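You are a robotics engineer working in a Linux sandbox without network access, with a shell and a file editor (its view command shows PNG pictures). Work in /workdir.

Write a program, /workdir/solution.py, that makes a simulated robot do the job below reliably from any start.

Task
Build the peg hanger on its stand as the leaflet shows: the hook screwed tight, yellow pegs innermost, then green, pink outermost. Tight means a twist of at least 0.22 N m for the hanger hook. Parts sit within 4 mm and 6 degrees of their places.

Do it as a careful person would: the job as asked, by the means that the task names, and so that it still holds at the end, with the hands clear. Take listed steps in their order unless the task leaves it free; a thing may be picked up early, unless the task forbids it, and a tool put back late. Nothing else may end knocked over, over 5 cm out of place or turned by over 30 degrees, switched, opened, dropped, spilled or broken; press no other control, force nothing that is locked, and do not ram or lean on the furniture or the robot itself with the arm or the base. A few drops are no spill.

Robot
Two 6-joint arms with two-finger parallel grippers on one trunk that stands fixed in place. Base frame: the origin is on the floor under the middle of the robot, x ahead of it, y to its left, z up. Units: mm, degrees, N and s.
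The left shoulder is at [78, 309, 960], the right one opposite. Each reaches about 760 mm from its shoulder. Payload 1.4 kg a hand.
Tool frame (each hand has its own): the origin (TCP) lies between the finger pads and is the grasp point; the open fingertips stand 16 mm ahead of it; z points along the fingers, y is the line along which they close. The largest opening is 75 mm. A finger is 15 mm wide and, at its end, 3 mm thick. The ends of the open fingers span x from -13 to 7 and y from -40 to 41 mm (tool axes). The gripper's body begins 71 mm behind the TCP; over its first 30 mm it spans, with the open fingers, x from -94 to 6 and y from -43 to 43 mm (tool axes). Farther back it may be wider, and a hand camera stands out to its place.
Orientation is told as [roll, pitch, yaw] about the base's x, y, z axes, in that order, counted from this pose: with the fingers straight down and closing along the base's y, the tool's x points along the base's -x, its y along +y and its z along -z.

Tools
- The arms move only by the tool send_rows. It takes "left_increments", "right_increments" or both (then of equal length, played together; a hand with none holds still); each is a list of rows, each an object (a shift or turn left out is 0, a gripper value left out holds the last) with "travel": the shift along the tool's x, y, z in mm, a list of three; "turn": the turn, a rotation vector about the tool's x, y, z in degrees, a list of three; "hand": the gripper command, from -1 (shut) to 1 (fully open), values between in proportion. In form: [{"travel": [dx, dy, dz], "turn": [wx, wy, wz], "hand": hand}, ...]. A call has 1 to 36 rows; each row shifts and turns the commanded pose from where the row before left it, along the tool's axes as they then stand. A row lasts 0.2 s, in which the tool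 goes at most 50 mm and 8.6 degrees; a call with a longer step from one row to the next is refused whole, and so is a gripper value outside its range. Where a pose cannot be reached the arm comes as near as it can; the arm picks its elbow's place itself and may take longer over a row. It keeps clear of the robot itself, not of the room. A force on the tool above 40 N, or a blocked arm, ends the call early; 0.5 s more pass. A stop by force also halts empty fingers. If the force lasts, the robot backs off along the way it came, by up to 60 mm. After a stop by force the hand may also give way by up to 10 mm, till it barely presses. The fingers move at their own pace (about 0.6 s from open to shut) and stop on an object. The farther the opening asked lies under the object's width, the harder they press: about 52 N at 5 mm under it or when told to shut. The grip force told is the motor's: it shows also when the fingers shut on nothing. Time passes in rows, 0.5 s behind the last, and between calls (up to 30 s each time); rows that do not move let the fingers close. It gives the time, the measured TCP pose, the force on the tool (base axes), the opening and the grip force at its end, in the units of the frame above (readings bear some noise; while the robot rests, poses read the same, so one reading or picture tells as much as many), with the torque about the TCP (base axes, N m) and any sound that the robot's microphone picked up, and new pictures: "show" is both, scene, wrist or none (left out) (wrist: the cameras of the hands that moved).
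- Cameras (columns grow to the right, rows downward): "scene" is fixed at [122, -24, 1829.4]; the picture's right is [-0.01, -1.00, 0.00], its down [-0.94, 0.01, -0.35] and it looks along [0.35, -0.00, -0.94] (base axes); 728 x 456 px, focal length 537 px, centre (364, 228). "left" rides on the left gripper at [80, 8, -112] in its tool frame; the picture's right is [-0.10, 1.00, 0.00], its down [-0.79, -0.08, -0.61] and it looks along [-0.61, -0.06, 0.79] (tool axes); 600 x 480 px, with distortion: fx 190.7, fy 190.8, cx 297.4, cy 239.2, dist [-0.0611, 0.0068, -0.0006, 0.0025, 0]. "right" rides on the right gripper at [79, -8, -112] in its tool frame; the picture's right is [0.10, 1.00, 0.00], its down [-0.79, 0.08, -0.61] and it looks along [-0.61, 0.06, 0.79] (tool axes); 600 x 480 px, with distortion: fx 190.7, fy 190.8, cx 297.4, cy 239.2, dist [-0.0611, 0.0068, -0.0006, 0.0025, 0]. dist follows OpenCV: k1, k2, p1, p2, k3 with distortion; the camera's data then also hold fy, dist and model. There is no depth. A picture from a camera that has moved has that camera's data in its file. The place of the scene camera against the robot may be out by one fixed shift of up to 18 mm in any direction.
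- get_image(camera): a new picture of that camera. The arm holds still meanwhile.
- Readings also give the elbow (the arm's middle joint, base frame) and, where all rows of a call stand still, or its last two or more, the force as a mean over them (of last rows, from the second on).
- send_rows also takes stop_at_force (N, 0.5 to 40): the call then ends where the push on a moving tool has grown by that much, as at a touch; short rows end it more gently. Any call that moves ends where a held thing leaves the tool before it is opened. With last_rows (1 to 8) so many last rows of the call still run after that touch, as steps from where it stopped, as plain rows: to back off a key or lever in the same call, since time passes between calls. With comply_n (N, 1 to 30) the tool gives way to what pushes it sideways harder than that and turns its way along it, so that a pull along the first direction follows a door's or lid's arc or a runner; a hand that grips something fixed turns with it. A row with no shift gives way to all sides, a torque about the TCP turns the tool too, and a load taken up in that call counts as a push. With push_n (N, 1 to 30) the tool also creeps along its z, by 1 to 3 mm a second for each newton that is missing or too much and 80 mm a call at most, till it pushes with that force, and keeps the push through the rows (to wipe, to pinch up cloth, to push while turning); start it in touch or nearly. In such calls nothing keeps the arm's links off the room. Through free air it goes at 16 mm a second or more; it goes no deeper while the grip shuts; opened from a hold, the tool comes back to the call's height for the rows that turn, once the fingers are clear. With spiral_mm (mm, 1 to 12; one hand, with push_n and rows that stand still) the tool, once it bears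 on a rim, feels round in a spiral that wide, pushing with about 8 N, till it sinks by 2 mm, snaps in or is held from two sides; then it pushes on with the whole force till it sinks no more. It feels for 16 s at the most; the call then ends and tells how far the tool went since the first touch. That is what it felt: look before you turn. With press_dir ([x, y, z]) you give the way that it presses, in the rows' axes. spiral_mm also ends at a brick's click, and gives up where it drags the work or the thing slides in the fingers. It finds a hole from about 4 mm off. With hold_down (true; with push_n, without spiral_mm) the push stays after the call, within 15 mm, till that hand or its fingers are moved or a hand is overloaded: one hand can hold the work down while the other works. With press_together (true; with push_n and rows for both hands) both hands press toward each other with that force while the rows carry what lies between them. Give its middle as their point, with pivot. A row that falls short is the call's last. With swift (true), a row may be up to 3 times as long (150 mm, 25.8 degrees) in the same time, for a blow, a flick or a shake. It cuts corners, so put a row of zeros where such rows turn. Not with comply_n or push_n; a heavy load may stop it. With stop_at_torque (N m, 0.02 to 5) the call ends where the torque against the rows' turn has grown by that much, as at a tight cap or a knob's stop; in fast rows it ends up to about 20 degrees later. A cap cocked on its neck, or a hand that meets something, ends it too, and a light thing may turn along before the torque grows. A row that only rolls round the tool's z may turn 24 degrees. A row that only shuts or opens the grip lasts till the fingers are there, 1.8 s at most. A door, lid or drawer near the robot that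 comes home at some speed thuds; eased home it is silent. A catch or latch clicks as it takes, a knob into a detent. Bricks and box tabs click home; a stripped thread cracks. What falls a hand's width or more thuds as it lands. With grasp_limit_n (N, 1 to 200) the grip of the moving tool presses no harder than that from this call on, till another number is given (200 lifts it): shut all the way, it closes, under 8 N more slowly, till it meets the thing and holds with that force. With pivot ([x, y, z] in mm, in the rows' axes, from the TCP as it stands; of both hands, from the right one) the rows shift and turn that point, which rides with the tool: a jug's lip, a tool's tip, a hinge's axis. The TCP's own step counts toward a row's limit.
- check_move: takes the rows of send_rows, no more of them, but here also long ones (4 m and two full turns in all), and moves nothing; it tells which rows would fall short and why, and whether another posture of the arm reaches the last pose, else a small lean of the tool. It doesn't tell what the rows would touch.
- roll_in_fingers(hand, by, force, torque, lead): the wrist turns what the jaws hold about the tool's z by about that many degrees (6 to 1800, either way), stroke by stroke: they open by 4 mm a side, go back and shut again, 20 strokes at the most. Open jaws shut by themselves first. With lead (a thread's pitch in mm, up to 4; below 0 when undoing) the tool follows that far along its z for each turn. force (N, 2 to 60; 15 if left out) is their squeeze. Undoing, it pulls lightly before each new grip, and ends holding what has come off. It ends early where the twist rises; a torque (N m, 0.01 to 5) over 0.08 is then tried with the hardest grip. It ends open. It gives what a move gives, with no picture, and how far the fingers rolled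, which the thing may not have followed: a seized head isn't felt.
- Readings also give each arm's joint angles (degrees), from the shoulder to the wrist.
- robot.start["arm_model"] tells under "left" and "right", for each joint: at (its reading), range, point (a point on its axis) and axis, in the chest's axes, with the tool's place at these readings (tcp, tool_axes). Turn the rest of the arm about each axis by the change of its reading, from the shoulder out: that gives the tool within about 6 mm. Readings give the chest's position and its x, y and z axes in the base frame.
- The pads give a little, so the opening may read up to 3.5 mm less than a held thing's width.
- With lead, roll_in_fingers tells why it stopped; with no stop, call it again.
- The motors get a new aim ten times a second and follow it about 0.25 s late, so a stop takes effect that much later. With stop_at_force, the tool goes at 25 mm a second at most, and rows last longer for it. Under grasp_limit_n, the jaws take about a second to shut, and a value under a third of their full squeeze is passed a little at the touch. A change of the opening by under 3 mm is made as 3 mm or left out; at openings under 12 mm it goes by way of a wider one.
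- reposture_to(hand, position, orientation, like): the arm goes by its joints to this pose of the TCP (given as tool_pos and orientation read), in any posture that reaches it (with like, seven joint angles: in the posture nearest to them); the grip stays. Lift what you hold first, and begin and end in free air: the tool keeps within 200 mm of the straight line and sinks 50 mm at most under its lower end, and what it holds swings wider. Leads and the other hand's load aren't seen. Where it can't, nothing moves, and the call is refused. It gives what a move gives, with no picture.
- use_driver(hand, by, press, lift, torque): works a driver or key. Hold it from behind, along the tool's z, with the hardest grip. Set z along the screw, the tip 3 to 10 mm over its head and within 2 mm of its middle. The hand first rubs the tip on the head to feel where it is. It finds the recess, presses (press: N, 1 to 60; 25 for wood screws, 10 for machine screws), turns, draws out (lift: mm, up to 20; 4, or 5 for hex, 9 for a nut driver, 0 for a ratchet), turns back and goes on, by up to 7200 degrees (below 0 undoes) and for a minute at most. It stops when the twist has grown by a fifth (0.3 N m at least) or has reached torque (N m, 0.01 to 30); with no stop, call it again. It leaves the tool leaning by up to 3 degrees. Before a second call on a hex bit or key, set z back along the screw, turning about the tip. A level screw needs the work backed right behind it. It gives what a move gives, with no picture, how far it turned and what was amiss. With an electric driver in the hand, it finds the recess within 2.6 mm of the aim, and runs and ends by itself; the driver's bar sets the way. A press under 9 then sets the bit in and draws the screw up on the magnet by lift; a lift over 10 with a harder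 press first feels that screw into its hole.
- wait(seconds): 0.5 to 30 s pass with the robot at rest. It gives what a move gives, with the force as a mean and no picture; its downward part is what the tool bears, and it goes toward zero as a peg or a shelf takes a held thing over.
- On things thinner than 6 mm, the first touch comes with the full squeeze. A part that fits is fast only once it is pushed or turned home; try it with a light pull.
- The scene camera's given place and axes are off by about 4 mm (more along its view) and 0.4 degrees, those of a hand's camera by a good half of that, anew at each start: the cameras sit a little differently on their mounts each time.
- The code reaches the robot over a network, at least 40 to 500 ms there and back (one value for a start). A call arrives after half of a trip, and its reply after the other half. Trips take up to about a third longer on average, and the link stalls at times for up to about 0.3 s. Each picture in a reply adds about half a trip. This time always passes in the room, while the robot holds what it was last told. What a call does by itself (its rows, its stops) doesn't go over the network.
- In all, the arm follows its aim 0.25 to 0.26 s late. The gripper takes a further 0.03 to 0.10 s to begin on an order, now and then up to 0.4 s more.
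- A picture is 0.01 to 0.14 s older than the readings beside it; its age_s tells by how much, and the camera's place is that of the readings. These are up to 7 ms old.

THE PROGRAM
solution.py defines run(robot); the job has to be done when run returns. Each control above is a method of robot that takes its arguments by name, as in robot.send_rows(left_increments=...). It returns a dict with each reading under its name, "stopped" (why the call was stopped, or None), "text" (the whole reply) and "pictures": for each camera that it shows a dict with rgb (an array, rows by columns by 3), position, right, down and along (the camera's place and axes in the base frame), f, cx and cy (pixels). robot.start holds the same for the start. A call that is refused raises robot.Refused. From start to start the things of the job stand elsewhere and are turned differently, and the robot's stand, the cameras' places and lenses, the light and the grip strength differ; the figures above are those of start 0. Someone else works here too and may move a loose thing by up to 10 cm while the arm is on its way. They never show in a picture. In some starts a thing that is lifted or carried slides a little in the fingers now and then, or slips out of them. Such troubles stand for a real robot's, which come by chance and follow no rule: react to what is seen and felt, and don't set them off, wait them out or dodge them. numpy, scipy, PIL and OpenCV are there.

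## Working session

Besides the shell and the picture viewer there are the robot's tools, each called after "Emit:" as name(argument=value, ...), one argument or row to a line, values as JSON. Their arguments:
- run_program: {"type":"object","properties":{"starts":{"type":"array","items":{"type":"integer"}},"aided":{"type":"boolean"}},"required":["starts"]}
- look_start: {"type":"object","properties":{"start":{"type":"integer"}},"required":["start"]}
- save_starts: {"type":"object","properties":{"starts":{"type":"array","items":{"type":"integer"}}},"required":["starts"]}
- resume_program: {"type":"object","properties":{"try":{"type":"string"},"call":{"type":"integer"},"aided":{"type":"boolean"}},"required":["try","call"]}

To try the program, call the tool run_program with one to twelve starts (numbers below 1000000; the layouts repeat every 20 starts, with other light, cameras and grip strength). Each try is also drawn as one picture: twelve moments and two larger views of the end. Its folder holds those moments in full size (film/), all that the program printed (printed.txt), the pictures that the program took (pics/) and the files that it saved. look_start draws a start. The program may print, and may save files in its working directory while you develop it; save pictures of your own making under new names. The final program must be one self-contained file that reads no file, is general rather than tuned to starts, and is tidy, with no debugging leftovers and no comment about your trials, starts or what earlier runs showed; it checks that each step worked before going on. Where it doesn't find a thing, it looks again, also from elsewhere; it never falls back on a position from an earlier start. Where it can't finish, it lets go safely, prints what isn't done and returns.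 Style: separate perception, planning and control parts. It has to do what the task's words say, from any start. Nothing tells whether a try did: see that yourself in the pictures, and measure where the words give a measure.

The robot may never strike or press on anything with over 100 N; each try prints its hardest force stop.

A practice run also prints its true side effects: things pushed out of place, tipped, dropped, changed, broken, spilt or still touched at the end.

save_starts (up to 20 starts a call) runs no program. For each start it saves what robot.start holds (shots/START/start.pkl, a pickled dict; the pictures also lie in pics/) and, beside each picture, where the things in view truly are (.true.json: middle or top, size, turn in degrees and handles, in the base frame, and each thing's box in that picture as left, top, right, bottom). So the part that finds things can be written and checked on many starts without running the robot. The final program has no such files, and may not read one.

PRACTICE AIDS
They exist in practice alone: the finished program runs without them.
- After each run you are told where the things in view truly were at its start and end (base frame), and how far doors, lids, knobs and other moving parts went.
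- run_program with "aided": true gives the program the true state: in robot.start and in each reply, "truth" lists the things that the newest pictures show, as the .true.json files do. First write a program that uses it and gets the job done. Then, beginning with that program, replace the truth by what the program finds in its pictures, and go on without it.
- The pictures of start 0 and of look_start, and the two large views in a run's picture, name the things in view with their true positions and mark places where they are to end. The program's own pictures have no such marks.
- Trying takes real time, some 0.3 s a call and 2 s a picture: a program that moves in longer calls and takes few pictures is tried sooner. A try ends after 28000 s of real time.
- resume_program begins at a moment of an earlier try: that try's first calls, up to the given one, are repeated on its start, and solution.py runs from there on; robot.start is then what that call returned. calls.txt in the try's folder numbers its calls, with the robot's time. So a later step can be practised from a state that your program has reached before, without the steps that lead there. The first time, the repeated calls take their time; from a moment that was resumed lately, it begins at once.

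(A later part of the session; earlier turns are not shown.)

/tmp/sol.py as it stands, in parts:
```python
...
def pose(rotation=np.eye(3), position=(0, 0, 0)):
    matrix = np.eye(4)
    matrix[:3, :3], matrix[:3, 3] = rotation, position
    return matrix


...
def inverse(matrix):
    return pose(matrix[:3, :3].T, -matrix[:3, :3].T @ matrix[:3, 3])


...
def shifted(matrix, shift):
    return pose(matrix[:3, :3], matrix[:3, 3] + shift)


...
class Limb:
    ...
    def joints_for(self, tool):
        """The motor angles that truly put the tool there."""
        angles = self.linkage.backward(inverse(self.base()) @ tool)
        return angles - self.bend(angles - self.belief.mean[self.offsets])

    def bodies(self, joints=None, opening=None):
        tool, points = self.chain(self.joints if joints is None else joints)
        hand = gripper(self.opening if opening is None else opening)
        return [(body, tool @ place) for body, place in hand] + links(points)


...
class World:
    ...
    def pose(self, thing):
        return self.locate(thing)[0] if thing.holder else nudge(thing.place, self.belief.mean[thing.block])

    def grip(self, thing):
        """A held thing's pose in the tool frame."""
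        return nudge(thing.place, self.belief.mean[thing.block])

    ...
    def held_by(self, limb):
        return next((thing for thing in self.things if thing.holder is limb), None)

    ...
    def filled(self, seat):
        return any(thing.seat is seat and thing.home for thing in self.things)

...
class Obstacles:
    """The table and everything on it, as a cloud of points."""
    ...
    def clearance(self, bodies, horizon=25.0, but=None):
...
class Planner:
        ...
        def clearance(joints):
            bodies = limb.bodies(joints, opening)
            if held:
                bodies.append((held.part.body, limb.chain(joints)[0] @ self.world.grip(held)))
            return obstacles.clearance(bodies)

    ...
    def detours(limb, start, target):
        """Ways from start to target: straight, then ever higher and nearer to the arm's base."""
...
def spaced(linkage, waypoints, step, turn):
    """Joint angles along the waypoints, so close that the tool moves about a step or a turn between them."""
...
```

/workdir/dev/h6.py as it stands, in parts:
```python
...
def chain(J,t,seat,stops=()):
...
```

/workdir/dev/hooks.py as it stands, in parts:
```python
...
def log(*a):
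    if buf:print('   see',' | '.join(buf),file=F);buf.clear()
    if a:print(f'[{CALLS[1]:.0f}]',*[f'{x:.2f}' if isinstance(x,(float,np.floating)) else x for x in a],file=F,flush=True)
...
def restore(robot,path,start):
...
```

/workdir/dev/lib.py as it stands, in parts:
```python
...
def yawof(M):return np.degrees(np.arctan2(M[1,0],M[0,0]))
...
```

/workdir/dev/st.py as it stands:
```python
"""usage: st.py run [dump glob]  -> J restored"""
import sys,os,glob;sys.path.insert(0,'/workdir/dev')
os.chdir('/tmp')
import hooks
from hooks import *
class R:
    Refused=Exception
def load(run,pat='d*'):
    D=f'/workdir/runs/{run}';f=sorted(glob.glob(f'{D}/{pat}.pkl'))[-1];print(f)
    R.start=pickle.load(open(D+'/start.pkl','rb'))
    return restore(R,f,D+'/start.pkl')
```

View /workdir/v/a.png

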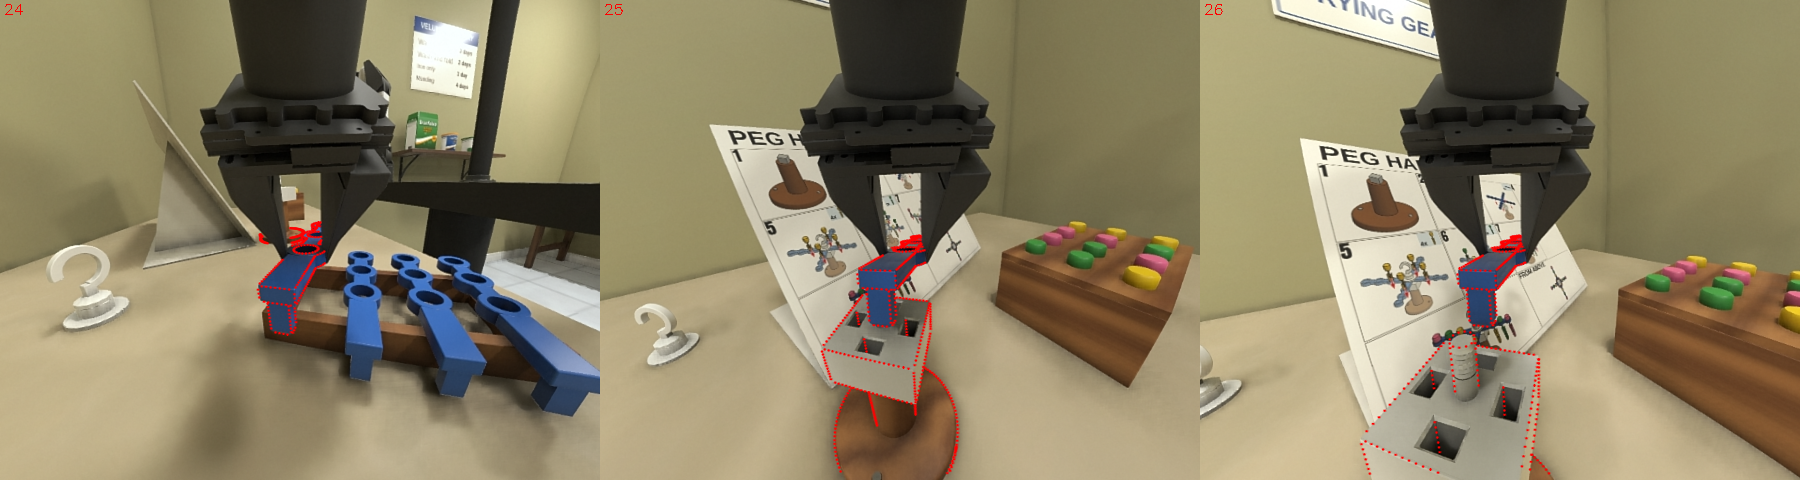

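```bash
cd /workdir/dev; export PYTHONPATH=$PYTHONPATH:/workdir/dev; cat > /tmp/t.py <<'EOF'
from h6 import *
J=load('026_start57');W=J.world;L=W.limbs['right'];t=W.held_by(L);seat=[s for s in J.sockets if not W.filled(s)][0]
tool=shifted(W.pose(J.hub)@seat.poses[0],38*Z)@inverse(W.grip(t));tg=L.joints_for(tool);print(L.joints,tg)
O=Obstacles(W,W.limbs['left'].bodies())
def cl(j):
    b=L.bodies(j)+[(ARM.body,L.chain(j)[0]@W.grip(t))];return [round(O.clearance([x])) for x in b]
print(cl(L.joints),cl(tg))
for w in list(Planner.detours(L,L.joints,tg))[::3]:
    p=spaced(L.linkage,[L.joints]+w,10,5);c=np.array([cl(j) for j in p]);print(len(w),len(p),c.min(0),c.min(1).argmin(),[L.chain(j)[0][:3,3].round() for j in w[:-1]])
EOF
python3 /tmp/t.py; cd ..; awk -F'[][]' '/^\[/{t=$2} t>=2080&&t<=2127' runs/026_start52/log.txt | grep -v -e DUMP -e miss -e JUDGE| cut -c1-400
```

```text
/workdir/runs/026_start57/d0168_put_the_arms_into_the_hub_9.pkl
[51.94 63.2  49.72 25.36 90.44  6.01] [ 31.54  22.75 101.03  14.05  93.07   7.12]
[25, 25, 24, 19, 25, 25, 25, 19] [25, 25, 25, 25, 25, 25, 25, 8]
1 28 [ 2  2 22 21 25 25 25 -5] 8 []
3 36 [25 25 25 18 25 25 25 -5] 4 [array([446., 190., 847.]), array([471., -55., 931.])]
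3 44 [25 25 25 18 25 25 25 -5] 4 [array([446., 190., 887.]), array([471., -55., 971.])]
3 47 [-3  0 15 23 25 25 25 -5] 13 [array([396., 126., 849.]), array([403., -97., 932.])]
2 47 [25 25 25 19 25 25 25 -4] 4 [array([ 471.,  -54., 1011.])]
2 49 [25 25 25 20 25 25 25 -4] 4 [array([403., -96., 971.])]
2 44 [25 25 25 20 25 25 25 -4] 3 [array([420., 160., 978.])]
5 71 [25 25 25 18 25 25 25 -4] 4 [array([439., 184., 976.]), array([420., 160., 978.]), array([ 437.,  -75., 1061.]), array([ 471.,  -54., 1061.])]
3 64 [-6 25 13 23 25 25 25  8] 11 [array([347.,  62., 840.]), array([ 335., -138.,  922.])]
2 68 [25 25 25 20 25 25 25 -4] 4 [array([ 334., -137., 1012.])]
[2087] PLACED pink peg [-3.78 -4.77  0.87 -0.12  0.    2.92]
   see #252 | stand 0.82/0.6/89 0.3 X1 | hub 0.54/0.4/35 0.3 X1 | hook 0.62/1.0/136 1.2 X2 | arm 0.74/0.3/43 1.5 X7 | peg 0.54/0.5/42 0.7 X2 | peg 0.67/0.7/52 0.9 X11 | peg 0.70/0.4/31 1.1 X2 | arm - | peg 0.48/0.3/26 0.3 X2 | peg 0.41/0.5/42 2.1 X8 | peg 0.46/0.2/16 1.7 X1 | arm 0.78/0.5/129 0.6 X3 | peg 0.68/0.8/93 1.0 X7 | peg 0.66/0.9/102 1.3 X8 | peg 0.62/0.8/104 0.9 X2 | arm 0.62/0.6/150 2.4
   see #253 | stand 0.84/0.7/92 1.7 X2 | hub 0.52/0.4/33 1.1 X3 | hook 0.63/1.0/109 1.8 X3 | arm 0.76/0.5/110 2.6 X7 | peg 0.82/0.8/79 1.2 X9 | peg 0.60/0.8/84 0.8 X3 | peg 0.63/0.8/90 1.4 X15 | arm 0.52/0.5/42 1.1 X3 | peg 0.68/0.5/37 1.5 X2 | peg 0.49/0.6/40 1.0 X5 | peg 0.51/0.6/40 0.7 X1 | arm 0.68/0.4/58 1.1 X6 | peg 0.25/0.3/28 0.8 X3 | peg 0.45/0.8/67 0.1 X1 | peg 0.50/0.8/64 0.6 X1 | arm 0
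   see #254 | stand 0.89/0.6/91 1.4 X2 | hub 0.68/0.4/32 0.5 X1 | hook 0.76/0.9/129 1.4 X3 | arm 0.68/0.2/21 1.7 X3 | peg 0.72/0.3/27 0.6 X0 | peg 0.54/0.5/35 1.3 X2 | peg 0.88/0.2/16 2.0 X2 | arm 0.74/0.3/46 0.6 X2 | peg 0.62/0.6/51 0.6 X1 | peg 0.69/0.7/61 0.9 X4 | peg 0.51/0.5/43 0.9 X3 | arm 0.75/0.5/137 1.2 X17 | peg 0.62/0.9/102 0.3 X6 | peg 0.69/0.7/93 1.2 X13 | peg 0.83/0.8/115 1.5 X7 | ar
   see #255 | stand 0.90/0.6/88 0.5 X1 | hub 0.79/0.4/32 0.7 X1 | hook 0.73/1.0/112 0.7 X1 | arm 0.63/0.4/38 1.2 X2 | peg 0.67/0.4/33 0.4 X1 | peg 0.59/0.6/46 0.8 X3 | peg 0.57/0.7/42 0.5 X2 | arm 0.84/0.5/112 0.7 X3 | peg 0.74/0.8/80 1.0 X9 | peg 0.59/0.8/83 0.8 X15 | peg 0.70/0.8/93 0.5 X2 | arm 0.83/0.5/137 0.3 X1 | peg 0.75/0.8/89 0.3 X5 | peg 0.76/0.8/116 0.2 X6 | peg 0.85/0.8/116 0.9 X6 | ar
[2125] INSPECT white hub [None, None, True, True]
[2125] INSPECT white hook [True, True, True, True]
[2125] INSPECT blue arm [True, True, True, True]
[2125] INSPECT yellow peg [False, True, True, True]
[2125] INSPECT green peg [True, True, False, True]
[2125] INSPECT pink peg [True, True, True, True]
[2125] INSPECT blue arm [None, False, True, True]
[2125] INSPECT yellow peg [None, True, True, True]
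[2125] INSPECT green peg [False, False, True, True]
[2125] INSPECT pink peg [None, False, False, True]
[2125] INSPECT blue arm [True, True, True, True]
[2125] INSPECT yellow peg [True, None, True, True]
[2125] INSPECT green peg [True, False, True, True]
[2125] INSPECT pink peg [True, False, True, True]
[2125] INSPECT blue arm [True, True, True, True]
[2125] INSPECT yellow peg [False, False, False, None]
   see peg 0.44/0.3/28 1.2 X3 | peg 0.38/0.3/25 1.2 X4 | peg 0.52/0.3/26 1.3 X5 | peg 0.46/0.3/24 1.3 X2 | peg 0.36/0.3/24 1.3 X3 | peg 0.42/0.3/24 1.0 X3 | peg 0.55/0.3/29 1.4 X5 | peg 0.42/0.3/24 1.1 X1
[2125] SETBACK the yellow peg is no longer in its place
[2125] FIND ['yellow peg']
```

```bash
cd /workdir; sed -n '/DUMP d0676/,/DUMP d0730/p' runs/026_start51/log.txt | grep -v -e '   see' | cut -c1-170; sed -n '/DUMP d0585/,/DUMP d0611/p' runs/026_start51/log.txt | grep  -e PLAN -e hover -e sink -e PLACED | cut -c1-170
```

```text
[2042] DUMP d0676_hang_the_pink_pegs_2 call 676 real 1072 cpu 107
[2042] PLAN pink peg right -2.64 22.20 [ 559.69 -276.43  843.  ] [ 633.52 -110.73  875.7 ] True [ 0.63  0.31 -0.71]
[2052]   miss left [-7.74 -3.31 -2.21 -0.17 -0.24  0.9 ] [-0.34 -0.14 -0.1 ] [-55.   5.  95.  80.  90.   0.]
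[2059]   miss right [-2.1   0.53 -1.09 -0.06 -0.07  0.23] [-0.23  0.17  0.98] [ 12.51  34.05  87.25  33.16 124.23  45.06]
[2059] pick [  8.56  -9.21 -38.95  -0.04   0.02   0.36] [0.01 0.01 0.   0.   0.   0.  ]
[2064]   miss right [ 0.8  -0.48  1.16  0.05 -0.48  0.15] [-0.95  0.34  0.48] [ 10.92  37.99  88.68  26.74 123.53  43.26]
[2064] pick [ 1.17 -0.65 -4.26  0.04 -0.34  0.18] [0.01 0.01 0.   0.   0.   0.  ]
[2068]   miss right [ 0.07  1.08 -0.69  0.01 -0.3   0.12] [-0.61  0.15  0.83] [ 10.91  38.41  89.17  25.81 123.51  43.26]
[2068] pick [ 0.66  0.28 -0.48  0.04 -0.25  0.16] [0.01 0.01 0.   0.   0.   0.  ]
[2071] shut 21.80 22.20
[2074] draw 0 [-0.42  0.42  2.83]
[2082] draw 0 [0.16 0.66 2.2 ] [2.0, 0.8, 0.3]
[2086] grip [-0.02  1.67  0.66  0.52  1.45 -3.49]
[2093]   miss right [-2.2   2.28  0.13  0.04 -0.31  0.24] [-0.06  0.02  0.18] [16.99 47.38 46.18 43.11 84.84 -8.46]
[2097]   miss right [ 0.2  -1.41  2.88  0.21 -0.77  0.05] [-1.17  1.16  0.23] [17.04 44.74 53.4  37.63 84.55 -9.22]
[2097] hover [ 1.97  1.33 85.31] [-0.47  0.94  0.59]
[2101]   miss right [-1.13  0.79  0.59  0.12 -0.32  0.13] [-1.    0.55  1.28] [16.92 43.37 56.12 35.92 84.78 -8.57]
[2101] hover [-1.18 -1.03 87.25] [-0.13  0.39 -0.38]
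[2106] sink 0 [-2.46  1.24 69.58] [-0.32  0.45 -0.12] [ 0.04 -0.28 -0.58  0.2   0.06 -0.08]
[2110] sink 0 [ 0.1   0.45 35.07] [-0.49  0.47  1.06] [-2.17 -2.21 -1.2   0.48  0.03 -1.32]
[2115] sink 0 [ 0.31 -0.94  2.32] [-0.38  0.04  0.07] [-0.39 -0.44 -1.25  0.4   0.19 -0.48]
[2124] PLACED pink peg [-2.49 -2.84 -0.21 -0.15 -0.26 -2.59]
[2124] JUDGE pink peg [ 0.38 -0.27  0.49] 1.27 True
[2124] DUMP d0704_hang_the_pink_pegs_3 call 704 real 1108 cpu 112
[2124] PLAN pink peg right -1.98 22.20 [ 509.25 -321.95  842.9 ] [434.79 110.73 875.86] True [ 0.31  0.49 -0.81]
[2130]   miss right [-1.23 -1.19  0.4   0.01 -0.48 -0.04] [-0.35  0.26  0.31] [  4.89  24.77  98.67  33.16 115.73  41.41]
[2130] pick [  7.79 -11.48 -37.62  -0.12  -0.44  -0.2 ] [ 0.12 -0.05  0.07  0.    0.    0.  ]
[2135]   miss right [ 0.62  1.18 -0.52  0.   -0.41  0.11] [-0.77 -0.23  0.44] [  3.48  28.94 100.54  26.44 115.18  39.96]
[2135] pick [ 0.96  0.94 -5.91  0.   -0.31  0.18] [ 0.15 -0.12  0.11  0.    0.    0.  ]
[2139]   miss right [-0.09  0.01  1.03 -0.05 -0.35  0.07] [-0.49  0.2   0.22] [  3.48  29.41 101.06  25.45 115.17  39.95]
[2139] pick [ 0.2   0.37  0.85 -0.08 -0.31  0.21] [ 0.17 -0.24  0.18  0.    0.    0.  ]
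[2142] shut 21.80 22.20
[2144] draw 0 [1.   1.05 1.18]
[2152] draw 0 [1.46 1.31 1.18] [1.3, 1.7, -1.1]
[2156] grip [ 0.12  0.69 -0.87 -0.27 -0.55 -0.96]
[2165]   miss right [-1.52  1.   -1.16  0.19 -0.36  0.2 ] [-0.03  0.03  0.07] [ 45.41  41.8   51.96  50.77  81.05 -12.69]
[2170]   miss right [-0.62  1.42  1.4   0.49 -0.45  0.1 ] [-0.81  0.54 -0.54] [ 45.4   40.2   57.02  47.24  80.84 -13.38]
[2173]   miss right [-1.52 -0.18 -0.4   0.31 -0.36  0.2 ] [-0.98  1.03  0.04] [ 45.4   40.2   57.02  47.24  80.84 -13.38]
[2173] hover [ 0.15 -1.04 88.62] [-0.36  0.48 -0.36]
[2178] sink 0 [ 1.52 -0.71 69.04] [-0.12  0.48 -0.37] [-0.68 -0.59 -0.1   0.07 -0.09  0.35]
[2182] sink 0 [ 0.25  0.89 30.52] [-0.16  0.12 -0.12] [ 0.24  0.47  0.18 -0.05  0.27  0.07]
[2186] sink 0 [ 0.64 -0.5   0.51] [ 0.01  0.01 -0.52] [-0.33 -0.16  0.2  -0.11  0.27  0.39]
[2195] PLACED pink peg [-2.38 -0.96  0.5   0.11 -0.4   1.69]
[2195] JUDGE pink peg [-0.34  0.63  0.62] 0.19 True
[2195] DUMP d0730_hang_the_pink_pegs_4 call 730 real 1148 cpu 116
[1779] PLAN green peg right -1.94 22.20 [ 509.49 -276.13  842.78] [460.35  79.66 876.4 ] True [ 0.51  0.28 -0.81]
[1829] hover [ 0.86  1.23 87.54] [-0.16  0.48  0.6 ]
[1833] sink 0 [-0.18  2.14 70.37] [-0.04  0.21  0.14] [-0.03 -0.14  0.1  -0.06  0.17  0.13]
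[1838] sink 0 [-0.4   0.74 31.69] [-0.05 -0.33  0.38] [ 0.82  0.48  0.31 -0.2   0.47 -0.32]
[1843] sink 0 [ 1.28 -0.74  0.3 ] [ 0.28 -0.46  0.25] [ 0.81  0.39  0.55 -0.3   0.73 -0.19]
[1851] PLACED green peg [ 1.21  1.18 -0.89  0.03 -0.4   0.2 ]
```

```bash
cd /workdir/dev; export PYTHONPATH=$PYTHONPATH:/workdir/dev; cat > /tmp/t.py <<'EOF'
from st import *
for run in ['025_start40','025_start45']+[f'026_start{s}' for s in range(46,53)]:
    D=f'/workdir/runs/{run}';R.start=pickle.load(open(D+'/start.pkl','rb'));row=[];hubs=[]
    for f in sorted(glob.glob(D+'/d0*.pkl'))[1:]:
        J=restore(R,f,D+'/start.pkl');W=J.world;row.append(yawof(W.pose(J.stand)))
        if J.screwed:hubs.append(np.mean([(yawof(W.pose(a))+0)%90-45 for a in J.arms]))
    hk=[float(l.split()[-1])%90-45 for l in open(D+'/log.txt') if '] hook ' in l]
    print(run,'stand',np.array(row)[[0,1,3,6,9,12,-1]].round(1),'sd',np.sqrt(W.belief.covariance[J.stand.block,J.stand.block][5,5]).round(2),'\n   arms',np.round(hubs,1),'\n   strokes',np.round(hk[::3],1))
EOF
python3 /tmp/t.py
```

```text
025_start40 stand [44.2 44.4 44.4 44.3 44.2 44.1 44.1] sd 0.48 
   arms [-2.7 -2.2 -1.2 -1.2 -1.8 -2.8 -2.3 -2.3 -1.9 -3.2 -3.2 -2.3 -2.3 -2.2 -2.3 -2.3 -2.3 -2.5 -2.1 -2.1 -1.8 -1.3  0.9  0.9  2. ] 
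   strokes [-2.9 -2.2 -2.9 -2.5 -2.2 -2.6 -2.6 -2.7 -2.3 -2.4 -2.5 -2.3 -2.3]
025_start45 stand [44.3 44.6 44.6 44.6 44.6 44.5 44.3] sd 0.62 
   arms [-1.2 -1.7  0.4  1.4  1.4  0.5  1.7  1.7  1.7  0.2  1.2  1.2  0.7  0.9  0.9  2.2  2.3  1.2  1.2] 
   strokes [-1.2 -1.9 -1.6 -1.6 -1.6 -1.7 -1.6 -1.6 -1.2 -1.1 -1.6]
026_start46 stand [44.1 44.1 44.1 44.1 44.  43.9 44.1] sd 0.61 
   arms [-1.4 -1.1  1.8  3.   2.2  0.9  1.2  0.8 -0.1 -0.4  0.3  0.7  0.8 -1.  -0.6] 
   strokes [-1.5 -1.8 -1.6 -1.5 -0.8 -1.1 -1.4 -1.3 -1.  -1.1 -1.1 -1.3 -1. ]
026_start47 stand [44.8 45.  44.9 45.  45.2 45.  45.1] sd 0.59 
   arms [-0.2 -1.1 -1.6 -1.5 -1.7 -0.6 -3.2 -3.  -2.5 -2.9 -3.  -2.6 -2.6 -2.6 -2.2] 
   strokes [ 0.1 -1.  -0.3 -1.  -0.7 -0.5 -0.1 -0.7  0.1 -0.4 -0.6 -0.2 -0.4 -0.3 -1.6 -0.7 -0.8 -1.1]
026_start48 stand [42.8 43.4 43.5 43.4 43.5 43.  42.9] sd 0.68 
   arms [-2.1 -2.6  2.6  1.9  0.5  0.8  0.4  2.5  2.4  3.2  2.4  1.4  1.9  2.6] 
   strokes [-2.4 -2.8 -2.8 -2.8 -2.8 -2.8 -2.2 -2.6 -2.6 -2.6 -2.5 -2.6]
026_start49 stand [43.7 44.3 44.5 44.4 44.3 44.3 44.4] sd 0.64 
   arms [-3.  -2.4  0.3 -0.8  1.1  0.8  2.2  1.7 -0.2  0.3 -0.1  0.3 -0.4 -0.5 -1.1] 
   strokes [-3.  -2.4 -1.9 -2.8 -2.8 -2.2 -2.8 -2.2 -2.7 -2.6 -2.3]
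026_start50 stand [44.  44.3 44.3 44.2 44.3 44.1 44.1] sd 0.65 
   arms [-1.6 -1.7  2.  -0.1 -0.8 -1.7 -0.6  0.2 -0.2 -0.8 -0.7 -0.8  0.1 -0.3 -0.2] 
   strokes [-1.6 -2.4 -1.8 -2.2 -1.7 -2.  -1.9 -1.8 -1.9 -1.7 -1.6 -1.3]
026_start51 stand [43.7 43.1 43.2 43.1 42.9 42.9 42.9] sd 0.68 
   arms [-1.6 -1.4  0.2 -2.9 -0.2 -1.3 -0.3 -0.1 -2.1 -2.9 -2.2 -3.  -3.2 -2.7 -2.8] 
   strokes [-1.8 -2.3 -2.1 -1.6 -1.8 -1.1 -1.8 -1.7 -1.5 -1.6 -0.9 -1.5 -1.6 -1.7]
026_start52 stand [43.9 43.6 43.7 43.8 43.7 43.6 43.6] sd 0.7 
   arms [-2.8 -1.9  2.2  2.5 -0.  -1.  -0.4 -0.4 -0.6  0.6  1.7  1.7 -1.6  0.9  0.2  0.2  0.3  0.3  0.3] 
   strokes [-2.7 -2.7 -2.2 -2.  -2.5 -2.1 -2.2 -1.9 -1.8 -2.2 -2.5 -2.1 -2.4 -2.6]
```

```bash
cd /workdir && wc -l src/*.py && cat src/a_geometry.py src/b_parts.py
```

```text
   316 src/a_geometry.py
   128 src/b_parts.py
   308 src/c_perception.py
   371 src/d_world.py
   356 src/e_planning.py
   170 src/f_control.py
   539 src/g_job.py
  2188 total
"""Builds the peg hanger on its stand: hub, four arms, hook, then the pegs by colour.

Lengths are in mm and angles in degrees.  A pose is a 4 x 4 matrix.  A twist is a shift
and a rotation vector, both along the outer frame's axes and about the body's own origin.
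"""
import collections
import functools
import itertools
from dataclasses import dataclass, field

import cv2
import numpy as np
from scipy.spatial import ConvexHull, cKDTree
from scipy.spatial.transform import Rotation

# ======================================================================================
# Geometry
# ======================================================================================

X, Y, Z = np.eye(3)
RAD = np.pi / 180


def rot(vector):
    return Rotation.from_rotvec(np.asarray(vector, float) * RAD).as_matrix()


def pose(rotation=np.eye(3), position=(0, 0, 0)):
    matrix = np.eye(4)
    matrix[:3, :3], matrix[:3, 3] = rotation, position
    return matrix


def at(x=0.0, y=0.0, z=0.0, yaw=0.0):
    return pose(rot(yaw * Z), (x, y, z))


def inverse(matrix):
    return pose(matrix[:3, :3].T, -matrix[:3, :3].T @ matrix[:3, 3])


def apply(matrix, points):
    return points @ matrix[:3, :3].T + matrix[:3, 3]


def nudge(matrix, twist):
    return pose(rot(twist[3:]) @ matrix[:3, :3], matrix[:3, 3] + twist[:3])


def shifted(matrix, shift):
    return pose(matrix[:3, :3], matrix[:3, 3] + shift)


def between(start, end):
    """The twist that takes start to end."""
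    turn = Rotation.from_matrix(end[:3, :3] @ start[:3, :3].T).as_rotvec() / RAD
    return np.r_[end[:3, 3] - start[:3, 3], turn]


def carried(offset):
    """Maps a body's twist to the twist of a point fixed to it at this offset."""
    matrix = np.eye(6)
    matrix[:3, 3:] = np.cross(np.eye(3), offset).T * RAD
    return matrix


def turned(matrix):
    """Maps a twist along a frame's own axes to the outer axes."""
    return np.kron(np.eye(2), matrix[:3, :3])


def norm(vectors):
    return np.linalg.norm(vectors, axis=-1)


def unit(vectors):
    return vectors / np.maximum(norm(vectors), 1e-9)[..., None]


def facing(direction, position=(0, 0, 0)):
    """A pose whose z axis is the given direction."""
    z = unit(np.asarray(direction, float))
    x = unit(np.cross(Y if abs(z[1]) < 0.9 else X, z))
    return pose(np.c_[x, np.cross(z, x), z], position)


def nearest_rotation(matrix):
    u, _, vt = np.linalg.svd(matrix)
    return u @ vt


def yaw_of(matrix):
    return np.arctan2(matrix[1, 0] - matrix[0, 1], matrix[0, 0] + matrix[1, 1]) / RAD


def swung(matrix, centre, angle):
    """The pose turned about an upright axis."""
    return at(*centre, angle) @ at(*-centre) @ matrix


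def lean(matrix):
    """Degrees between a pose's z axis and the vertical."""
    return np.arccos(np.clip(matrix[2, 2], -1, 1)) / RAD


def dashes(start, end, step):
    """Points and tangents spread along a line."""
    count = max(1, int(norm(end - start) / step))
    points = start + np.outer(np.arange(1, count + 1) / (count + 1), end - start)
    return points, np.tile(unit(end - start), (count, 1))


class Solid:
    """A convex solid: what lies behind all its planes, less its holes."""

    def __init__(self, corners, holes=()):
        self.corners, self.holes = np.asarray(corners, float), holes
        hull = ConvexHull(self.corners)
        self.planes = np.unique(hull.equations.round(5), axis=0)
        self.sharp, self.soft = [], []
        for facet, corner in itertools.product(range(len(hull.simplices)), range(3)):
            other = hull.neighbors[facet, corner]
            sides = hull.equations[[facet, other]]
            flatness = sides[0, :3] @ sides[1, :3]
            if other > facet and flatness < 0.9999:
                ends = self.corners[np.delete(hull.simplices[facet], corner)]
                (self.sharp if flatness < 0.9 else self.soft).append((ends, sides))

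    def distance(self, points):
        return (points @ self.planes[:, :3].T + self.planes[:, 3]).max(-1)

    def span(self, eye, rays, grow):
        """Where along each ray it enters and leaves the solid."""
        slope = rays @ self.planes[:, :3].T
        slope[np.abs(slope) < 1e-9] = 1e-9
        reach = (grow - self.planes[:, :3] @ eye - self.planes[:, 3]) / slope
        return np.where(slope < 0, reach, -1e9).max(1), np.where(slope > 0, reach, 1e9).min(1)

    def hides(self, eye, rays, grow):
        enter, leave = self.span(eye, rays, grow)
        enter, leave = np.maximum(enter, 0), np.minimum(leave, 1)
        hidden = leave > enter
        for hole in self.holes if hidden.any() else ():
            start, end = hole.span(eye, rays, 0.05 - grow)
            hidden &= (start > enter) | (end < leave)
        return hidden

    def creases(self, step):
        return [dashes(*ends, step) for ends, _ in self.sharp]

    def flanks(self, eye, step):
        """The soft edges along which the eye grazes the solid."""
        return [dashes(*ends, step) for ends, sides in self.soft if np.prod(sides[:, :3] @ eye + sides[:, 3]) < 0]


class Cylinder(Solid):
    def __init__(self, radius, bottom, top, frame=np.eye(4), holes=()):
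        self.radius, self.ends, self.frame, self.holes = radius, (bottom, top), frame, holes
        self.origin, self.axis = frame[:3, 3], frame[:3, 2]
        level = self.axis @ self.origin
        self.planes = np.array([[*self.axis, -top - level], [*-self.axis, bottom + level]])
        self.corners = np.vstack([points for points, _ in self.creases(radius / 3)])

    def across(self, vectors):
        return vectors - (vectors @ self.axis)[..., None] * self.axis

    def distance(self, points):
        return np.maximum(super().distance(points), norm(self.across(points - self.origin)) - self.radius)

    def span(self, eye, rays, grow):
        enter, leave = super().span(eye, rays, grow)
        eye, rays = self.across(eye - self.origin), self.across(rays)
        a, b = (rays ** 2).sum(1) + 1e-12, rays @ eye
        root = np.sqrt(np.maximum(b * b - a * (eye @ eye - (self.radius + grow) ** 2), 0))
        return np.maximum(enter, (-b - root) / a), np.minimum(leave, (-b + root) / a)

    def creases(self, step):
        count = max(12, int(2 * np.pi * self.radius / step))
        angle = (np.arange(count) + 0.5) * 2 * np.pi / count
        outward = np.c_[np.cos(angle), np.sin(angle), np.zeros(count)]
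        for z in self.ends:
            yield apply(self.frame, self.radius * outward + z * Z), np.cross(Z, outward) @ self.frame[:3, :3].T

    def flanks(self, eye, step):
        """The two lines along which the eye grazes the cylinder."""
        toward = self.across(eye - self.origin)
        angle = np.arccos(min(1, self.radius / (norm(toward) + 1e-9))) / RAD
        feet = self.origin + self.radius * rot(np.outer((-angle, angle), self.axis)) @ unit(toward)
        return [dashes(*(foot + z * self.axis for z in self.ends), step) for foot in feet]


def box(xs, ys, zs, frame=np.eye(4), holes=()):
    return Solid(apply(frame, np.array(list(itertools.product(xs, ys, zs)), float)), holes)


def cone(*levels):
    """A round solid from the radius at each of its heights."""
    return Solid([rot(yaw * Z) @ (radius, 0, z) for radius, z in levels for yaw in range(0, 360, 20)])


def both(half):
    return -half, half


class Body:
    """A union of solids, with its edges and clouds of points on and within it."""

    def __init__(self, solids, step=2.5):
        self.solids, self.step = solids, step
        self.corners = np.vstack([solid.corners for solid in solids])
        self.centre = (self.corners.min(0) + self.corners.max(0)) / 2
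        self.radius = norm(self.corners - self.centre).max()

    def distance(self, points):
        """Roughly how far each point lies outside; holes count as filled."""
        return np.min([solid.distance(points) for solid in self.solids], axis=0)

    def depth(self, points):
        return np.max([np.min([-solid.distance(points)] + [hole.distance(points) for hole in solid.holes], axis=0)
                       for solid in self.solids], axis=0)

    def hides(self, eye, points, grow):
        return np.any([solid.hides(eye, points - eye, grow) for solid in self.solids], axis=0)

    def sample(self):
        """Keeps those creases of the solids that are still creases of their union."""
        lines = [line for solid in self.solids for piece in (solid, *solid.holes) for line in piece.creases(self.step)]
        points, tangents = map(np.vstack, zip(*lines))
        u = unit(np.cross(tangents, (0.31, 0.53, 0.79)))
        angles = np.arange(24) * np.pi / 12
        filled = np.mean([self.depth(points + 0.3 * (np.cos(a) * u + np.sin(a) * np.cross(tangents, u))) > 0
                          for a in angles], axis=0)
        sharp = np.abs(np.abs(filled - 0.5) - 0.28) < 0.2
        self.edge_points, self.edge_tangents = points[sharp], tangents[sharp]
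        grid = []
        for solid in self.solids:
            axes = [np.linspace(low + 0.01, high - 0.01, int((high - low) / (2 * self.step)) + 3)
                    for low, high in zip(solid.corners.min(0), solid.corners.max(0))]
            grid.append(np.stack(np.meshgrid(*axes), -1).reshape(-1, 3))
        grid = np.vstack(grid)
        depth = self.depth(grid)
        self.cloud = np.vstack([self.edge_points, grid[(depth > 0) & (depth < 1.5 * self.step)]])
        self.core = np.random.default_rng(0).permutation(grid[depth > 0.8])[:60]
        return self

    def outline(self, eye):
        lines = [line for solid in self.solids for line in solid.flanks(eye, self.step)]
        return map(np.vstack, zip((self.edge_points, self.edge_tangents), *lines))


class Linkage:
    """Kinematics of one arm: a swivel, three parallel hinges and a two-axis wrist."""
    JOINTS = [0, 1, 3, 4, 5, 6]
    SQUARE = np.array([0.0, 0, 90, 0, 90, 0])
    STRAIGHT_ELBOW = 28.0

    def __init__(self, model, chest):
        self.limits = np.array(model["range"], float)[self.JOINTS]
        self.limits[2, 0] = self.STRAIGHT_ELBOW
        self.zero = np.array(model["at"])[self.JOINTS]
        self.points = np.array(model["point"])[self.JOINTS] + chest
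        self.axes = unit(np.array(model["axis"])[self.JOINTS])
        self.tool = pose(nearest_rotation(np.array(model["tool_axes"]).T), np.array(model["tcp"]) + chest)
        tool, self.points, axes = self.chain(self.SQUARE)
        self.zero, self.axes, self.tool = self.SQUARE, axes.round(), pose(tool[:3, :3].round(), tool[:3, 3])
        self.points[:, 1] = self.tool[1, 3] = self.points[:, 1].mean()
        self.points[4, 2] = self.points[5, 2] = self.points[3, 2]
        self.points[2, 0] = self.points[1, 0]
        self.base = self.points[0]
        self.signs = (self.axes * [-Z, Y, Y, Y, Z, -X]).sum(1)

    def chain(self, joints):
        """The tool's pose, and a point on and the direction of each joint's axis."""
        motion, points, axes = np.eye(4), [], []
        for point, axis, turn in zip(self.points, self.axes, rot(self.axes * (joints - self.zero)[:, None])):
            points.append(apply(motion, point))
            axes.append(motion[:3, :3] @ axis)
            motion = motion @ pose(turn, point - turn @ point)
        return motion @ self.tool, np.array(points), np.array(axes)

    def forward(self, joints):
        return self.chain(joints)[0]

    def jacobian(self, joints):
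        tool, points, axes = self.chain(joints)
        return np.vstack([np.cross(axes, tool[:3, 3] - points).T * RAD, axes.T])

    def backward(self, tools):
        """Joint angles for one pose or many; beyond reach, the elbow's angle runs on below straight."""
        base, shoulder, elbow, hinge, wrist, _ = self.points
        rotation = tools[..., :3, :3] @ self.tool[:3, :3].T
        centre = tools[..., :3, 3] + rotation @ (wrist - self.tool[:3, 3]) - base
        swivel = np.arctan2(centre[..., 1], centre[..., 0])
        cos, sin = np.cos(swivel)[..., None], np.sin(swivel)[..., None]
        radial = cos * rotation[..., 0, :] + sin * rotation[..., 1, :]
        sideways = cos * rotation[..., 1, :] - sin * rotation[..., 0, :]
        pitch = np.arctan2(-rotation[..., 2, 0], radial[..., 0])
        link = wrist[0] - hinge[0]
        out = norm(centre[..., :2]) - link * np.cos(pitch) - (shoulder - base)[0]
        up = centre[..., 2] + link * np.sin(pitch) - (shoulder - base)[2]
        upper, fore = norm(elbow - shoulder), norm(hinge - elbow)
        cosine = (out ** 2 + up ** 2 - upper ** 2 - fore ** 2) / (2 * upper * fore)
        bend = np.arccos(np.clip(cosine, -1, 1))
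        raised = np.arctan2(out, up) - np.arctan2(fore * np.sin(bend), upper + fore * np.cos(bend))
        folded = bend + np.arcsin((hinge - elbow)[2] / fore) - np.maximum(cosine - 1, 0)
        angles = np.stack([-swivel, raised, folded, (pitch - raised - folded + 1.5 * np.pi) % (2 * np.pi) - np.pi,
                           np.arccos(np.clip(-sideways[..., 0], -1, 1)),
                           np.arctan2(sideways[..., 2], sideways[..., 1])], -1) / RAD
        return self.SQUARE + self.signs * (angles - self.SQUARE)

    def within(self, joints, margin):
        return np.clip(joints, self.limits[:, 0] + margin, self.limits[:, 1] - margin)

    def room(self, joints):
        """Degrees left to the nearest joint limit."""
        return np.minimum(joints - self.limits[:, 0], self.limits[:, 1] - joints).min(-1)


# ======================================================================================
# Shapes of the things and of the robot
# ======================================================================================

TABLE = 740.0
TABLE_AREA = np.array([[320.0, -560.0], [900.0, 560.0]])
POST_TOP, TENON_TOP = 85.5, 98.4
HUB_TOP, STUD_TOP = 27.7, 51.5
SOCKET = 17.5
ARM_THICK, TONGUE, TONGUE_END = 9.2, -70.5, -29.0
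RINGS = (-20.0, 20.0, 60.0)
RAIL_TOP, RACK_TOP = 26.8, 90.0
PEG_HEAD, PEG_HANDLES, PEG_LENGTH = 13.2, 39.5, 92.0
HOOK_EYE, HOOK_HOME, THREAD_PITCH = 52.5, HUB_TOP + ARM_THICK, 2.5
RACK_HOLES = [(x, y) for x in (-50, 0, 50) for y in (-69, -23, 23, 69)]
PEG_COLOURS = ("yellow", "green", "pink")
ON_RAILS = at(z=RAIL_TOP + ARM_THICK)


@dataclass(eq=False)
class Part:
    """A kind of thing: its shape, by how many equal steps it can be turned, how it may lie,
    and the other poses in which it looks much the same."""
    name: str
    body: Body
    symmetry: int
    rests: list = field(default_factory=lambda: [np.eye(4)])
    lookalikes: list = ()


def lying(body, *downs):
    """The poses in which a body lies on the table with about these of its directions downward."""
    planes = ConvexHull(body.corners).equations
    centre = body.core.mean(0)
    feet = centre - (planes[:, :3] @ centre + planes[:, 3])[:, None] * planes[:, :3]
    stable = planes[(feet @ planes[:, :3].T + planes[:, 3]).max(1) < 0.3]
    faces = [stable[(stable[:, :3] @ down).argmax()] for down in downs]
    return [pose(Rotation.align_vectors(-Z, face[:3])[0].as_matrix(), -face[3] * Z) for face in faces]


TENON = Part("tenon", Body([box(both(7.85), both(7.85), (POST_TOP - 0.5, TENON_TOP))], 1.5).sample(), 4)


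def stand_part():
    return Part("stand", Body([Cylinder(49.6, 0, 11.2), Cylinder(16.2, 11, POST_TOP), *TENON.body.solids]).sample(), 4)


def hub_part():
    sockets = [box((SOCKET - 4.15, SOCKET + 4.15), both(6.25), (4, HUB_TOP + 1), at(yaw=yaw))
               for yaw in range(0, 360, 90)]
    body = Body([box(both(26), both(26), (0, HUB_TOP), holes=sockets), Cylinder(4.7, HUB_TOP - 1, STUD_TOP)]).sample()
    return Part("hub", body, 4, lying(body, -Z, X, X + 1.2 * Z))


def arm_part():
    flat = (-ARM_THICK, 0)
    rings = [Cylinder(14.9, *flat, at(x), [Cylinder(9.25, -ARM_THICK - 0.1, 0.1, at(x))]) for x in RINGS]
    necks = [box((x + 11, x + 29), both(6.95), flat) for x in RINGS[:2]]
    bar = box((-75, RINGS[0] - 10), both(9.85), flat)
    tongue = box((TONGUE - 3.9, TONGUE + 3.9), both(5.9), (TONGUE_END, -1))
    body = Body(rings + necks + [bar, tongue]).sample()
    return Part("arm", body, 1, lying(body, -Z, Y, -Y, Z), [at(yaw=180), at(2 * RINGS[1], yaw=180)])


def hook_part():
    upright = pose(rot(90 * X), (0, 0, HOOK_EYE))
    mouth = Solid([(x, y, z + HOOK_EYE) for x, z in ((0, 0), (-40, -8), (-40, -40), (0, -40)) for y in both(3.85)])
    eye = Cylinder(22, *both(3.75), upright, [Cylinder(15, *both(3.85), upright), mouth])
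    body = Body([Cylinder(26, 0, 4.8), Cylinder(14.2, 4, 20), Cylinder(4.3, 19, 33), eye]).sample()
    return Part("hook", body, 1, lying(body, -Z, Y + 0.3 * Z, 0.3 * Z - Y), [at(yaw=180)])


def peg_part():
    profile = ((7.3, -PEG_HANDLES), (5.4, -PEG_HANDLES), (2.2, -62), (-0.1, -66), (-0.1, -68), (5.5, -68))
    handles = [Solid([(x, side * y, z) for x in both(4) for y, z in profile]) for side in (-1, 1)]
    jaws = Solid([(x, y, z) for x in both(4) for half, z in ((5.5, -67.9), (5.5, -80), (2.8, -PEG_LENGTH)) for y in both(half)])
    knob = [Cylinder(11.1, -PEG_HEAD, 0), Cylinder(8.9, -21, -PEG_HEAD + 1), cone((8.8, -20.9), (1.9, -28))]
    body = Body([*knob, Cylinder(1.9, -52, -22), *handles, jaws]).sample()
    return Part("peg", body, 1, lying(body, X, Y))


def rack_part():
    legs = [box(both(75), (95.4, 104.6), (0, RACK_TOP), at(yaw=yaw)) for yaw in (0, 180)]
    return Part("rack", Body([box(both(75), both(104.6), (RACK_TOP - 8, RACK_TOP))] + legs, 4).sample(), 2)


def rails_part():
    rails = [box((x - 4.8, x + 4.8), both(100), (0, RAIL_TOP)) for x in (-46, 40)]
    ties = [box((-46, 40), (y - 4, y + 4), (0, 8)) for y in both(96)]
    return Part("rails", Body(rails + ties).sample(), 1)


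def leaflet_part():
    return Part("leaflet", Body([box((0, 298), both(210.5), (-2, 0))], 5).sample(), 1,
                [pose(rot(-56.5 * Y), (0, 0, 3))])


STAND, HUB, ARM, HOOK, PEG = stand_part(), hub_part(), arm_part(), hook_part(), peg_part()
RACK, RAILS, LEAFLET = rack_part(), rails_part(), leaflet_part()

FINGER_TIP = ((6, 16, 3), (-7, 16, 3), (-17, 4, 5), (-35, -18, 9), (5.5, -18, 10), (5.5, 0, 7))
FINGER_ROOT = ((-35, -18, 9), (5.5, -18, 10), (5.5, -62, 25), (-55, -33, 10), (-55, -62, 25))
FINGER_HEEL = ((-55, -33, 10), (-95, -47, 6), (-95, -62, 12), (-55, -62, 25))


def finger(side):
    """One finger with its pad in the plane y = 0; each corner is x, z and the thickness there."""
    return Body([Solid([(x, side * y, z) for x, z, thick in piece for y in (0, thick)])
                 for piece in (FINGER_TIP, FINGER_ROOT, FINGER_HEEL)])


FINGERS = {side: finger(side) for side in (-1, 1)}
PALM = Body([box((-94, 6), both(43), (-101, -66)), Cylinder(32, -205, -100, at(-44))])
CAMERA_POD = Body([box((74, 102), both(21), (-136, -106)), box((-20, 80), both(12), (-130, -112))])
UPPER_ARM = Body([Cylinder(48, -30, 300)])
WRIST = Body([Cylinder(48, -45, 85)])


def gripper(opening):
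    """The bodies of a gripper, each with its pose in the tool frame."""
    return [(body, at(y=side * opening / 2)) for side, body in FINGERS.items()] + [(PALM, at()), (CAMERA_POD, at())]


def links(points):
    """The bodies of an arm's links, given the points on its joints' axes."""
    return [(body, facing(points[i + 1] - points[i], points[i])) for i, body in ((1, UPPER_ARM), (2, UPPER_ARM), (3, WRIST))]
```

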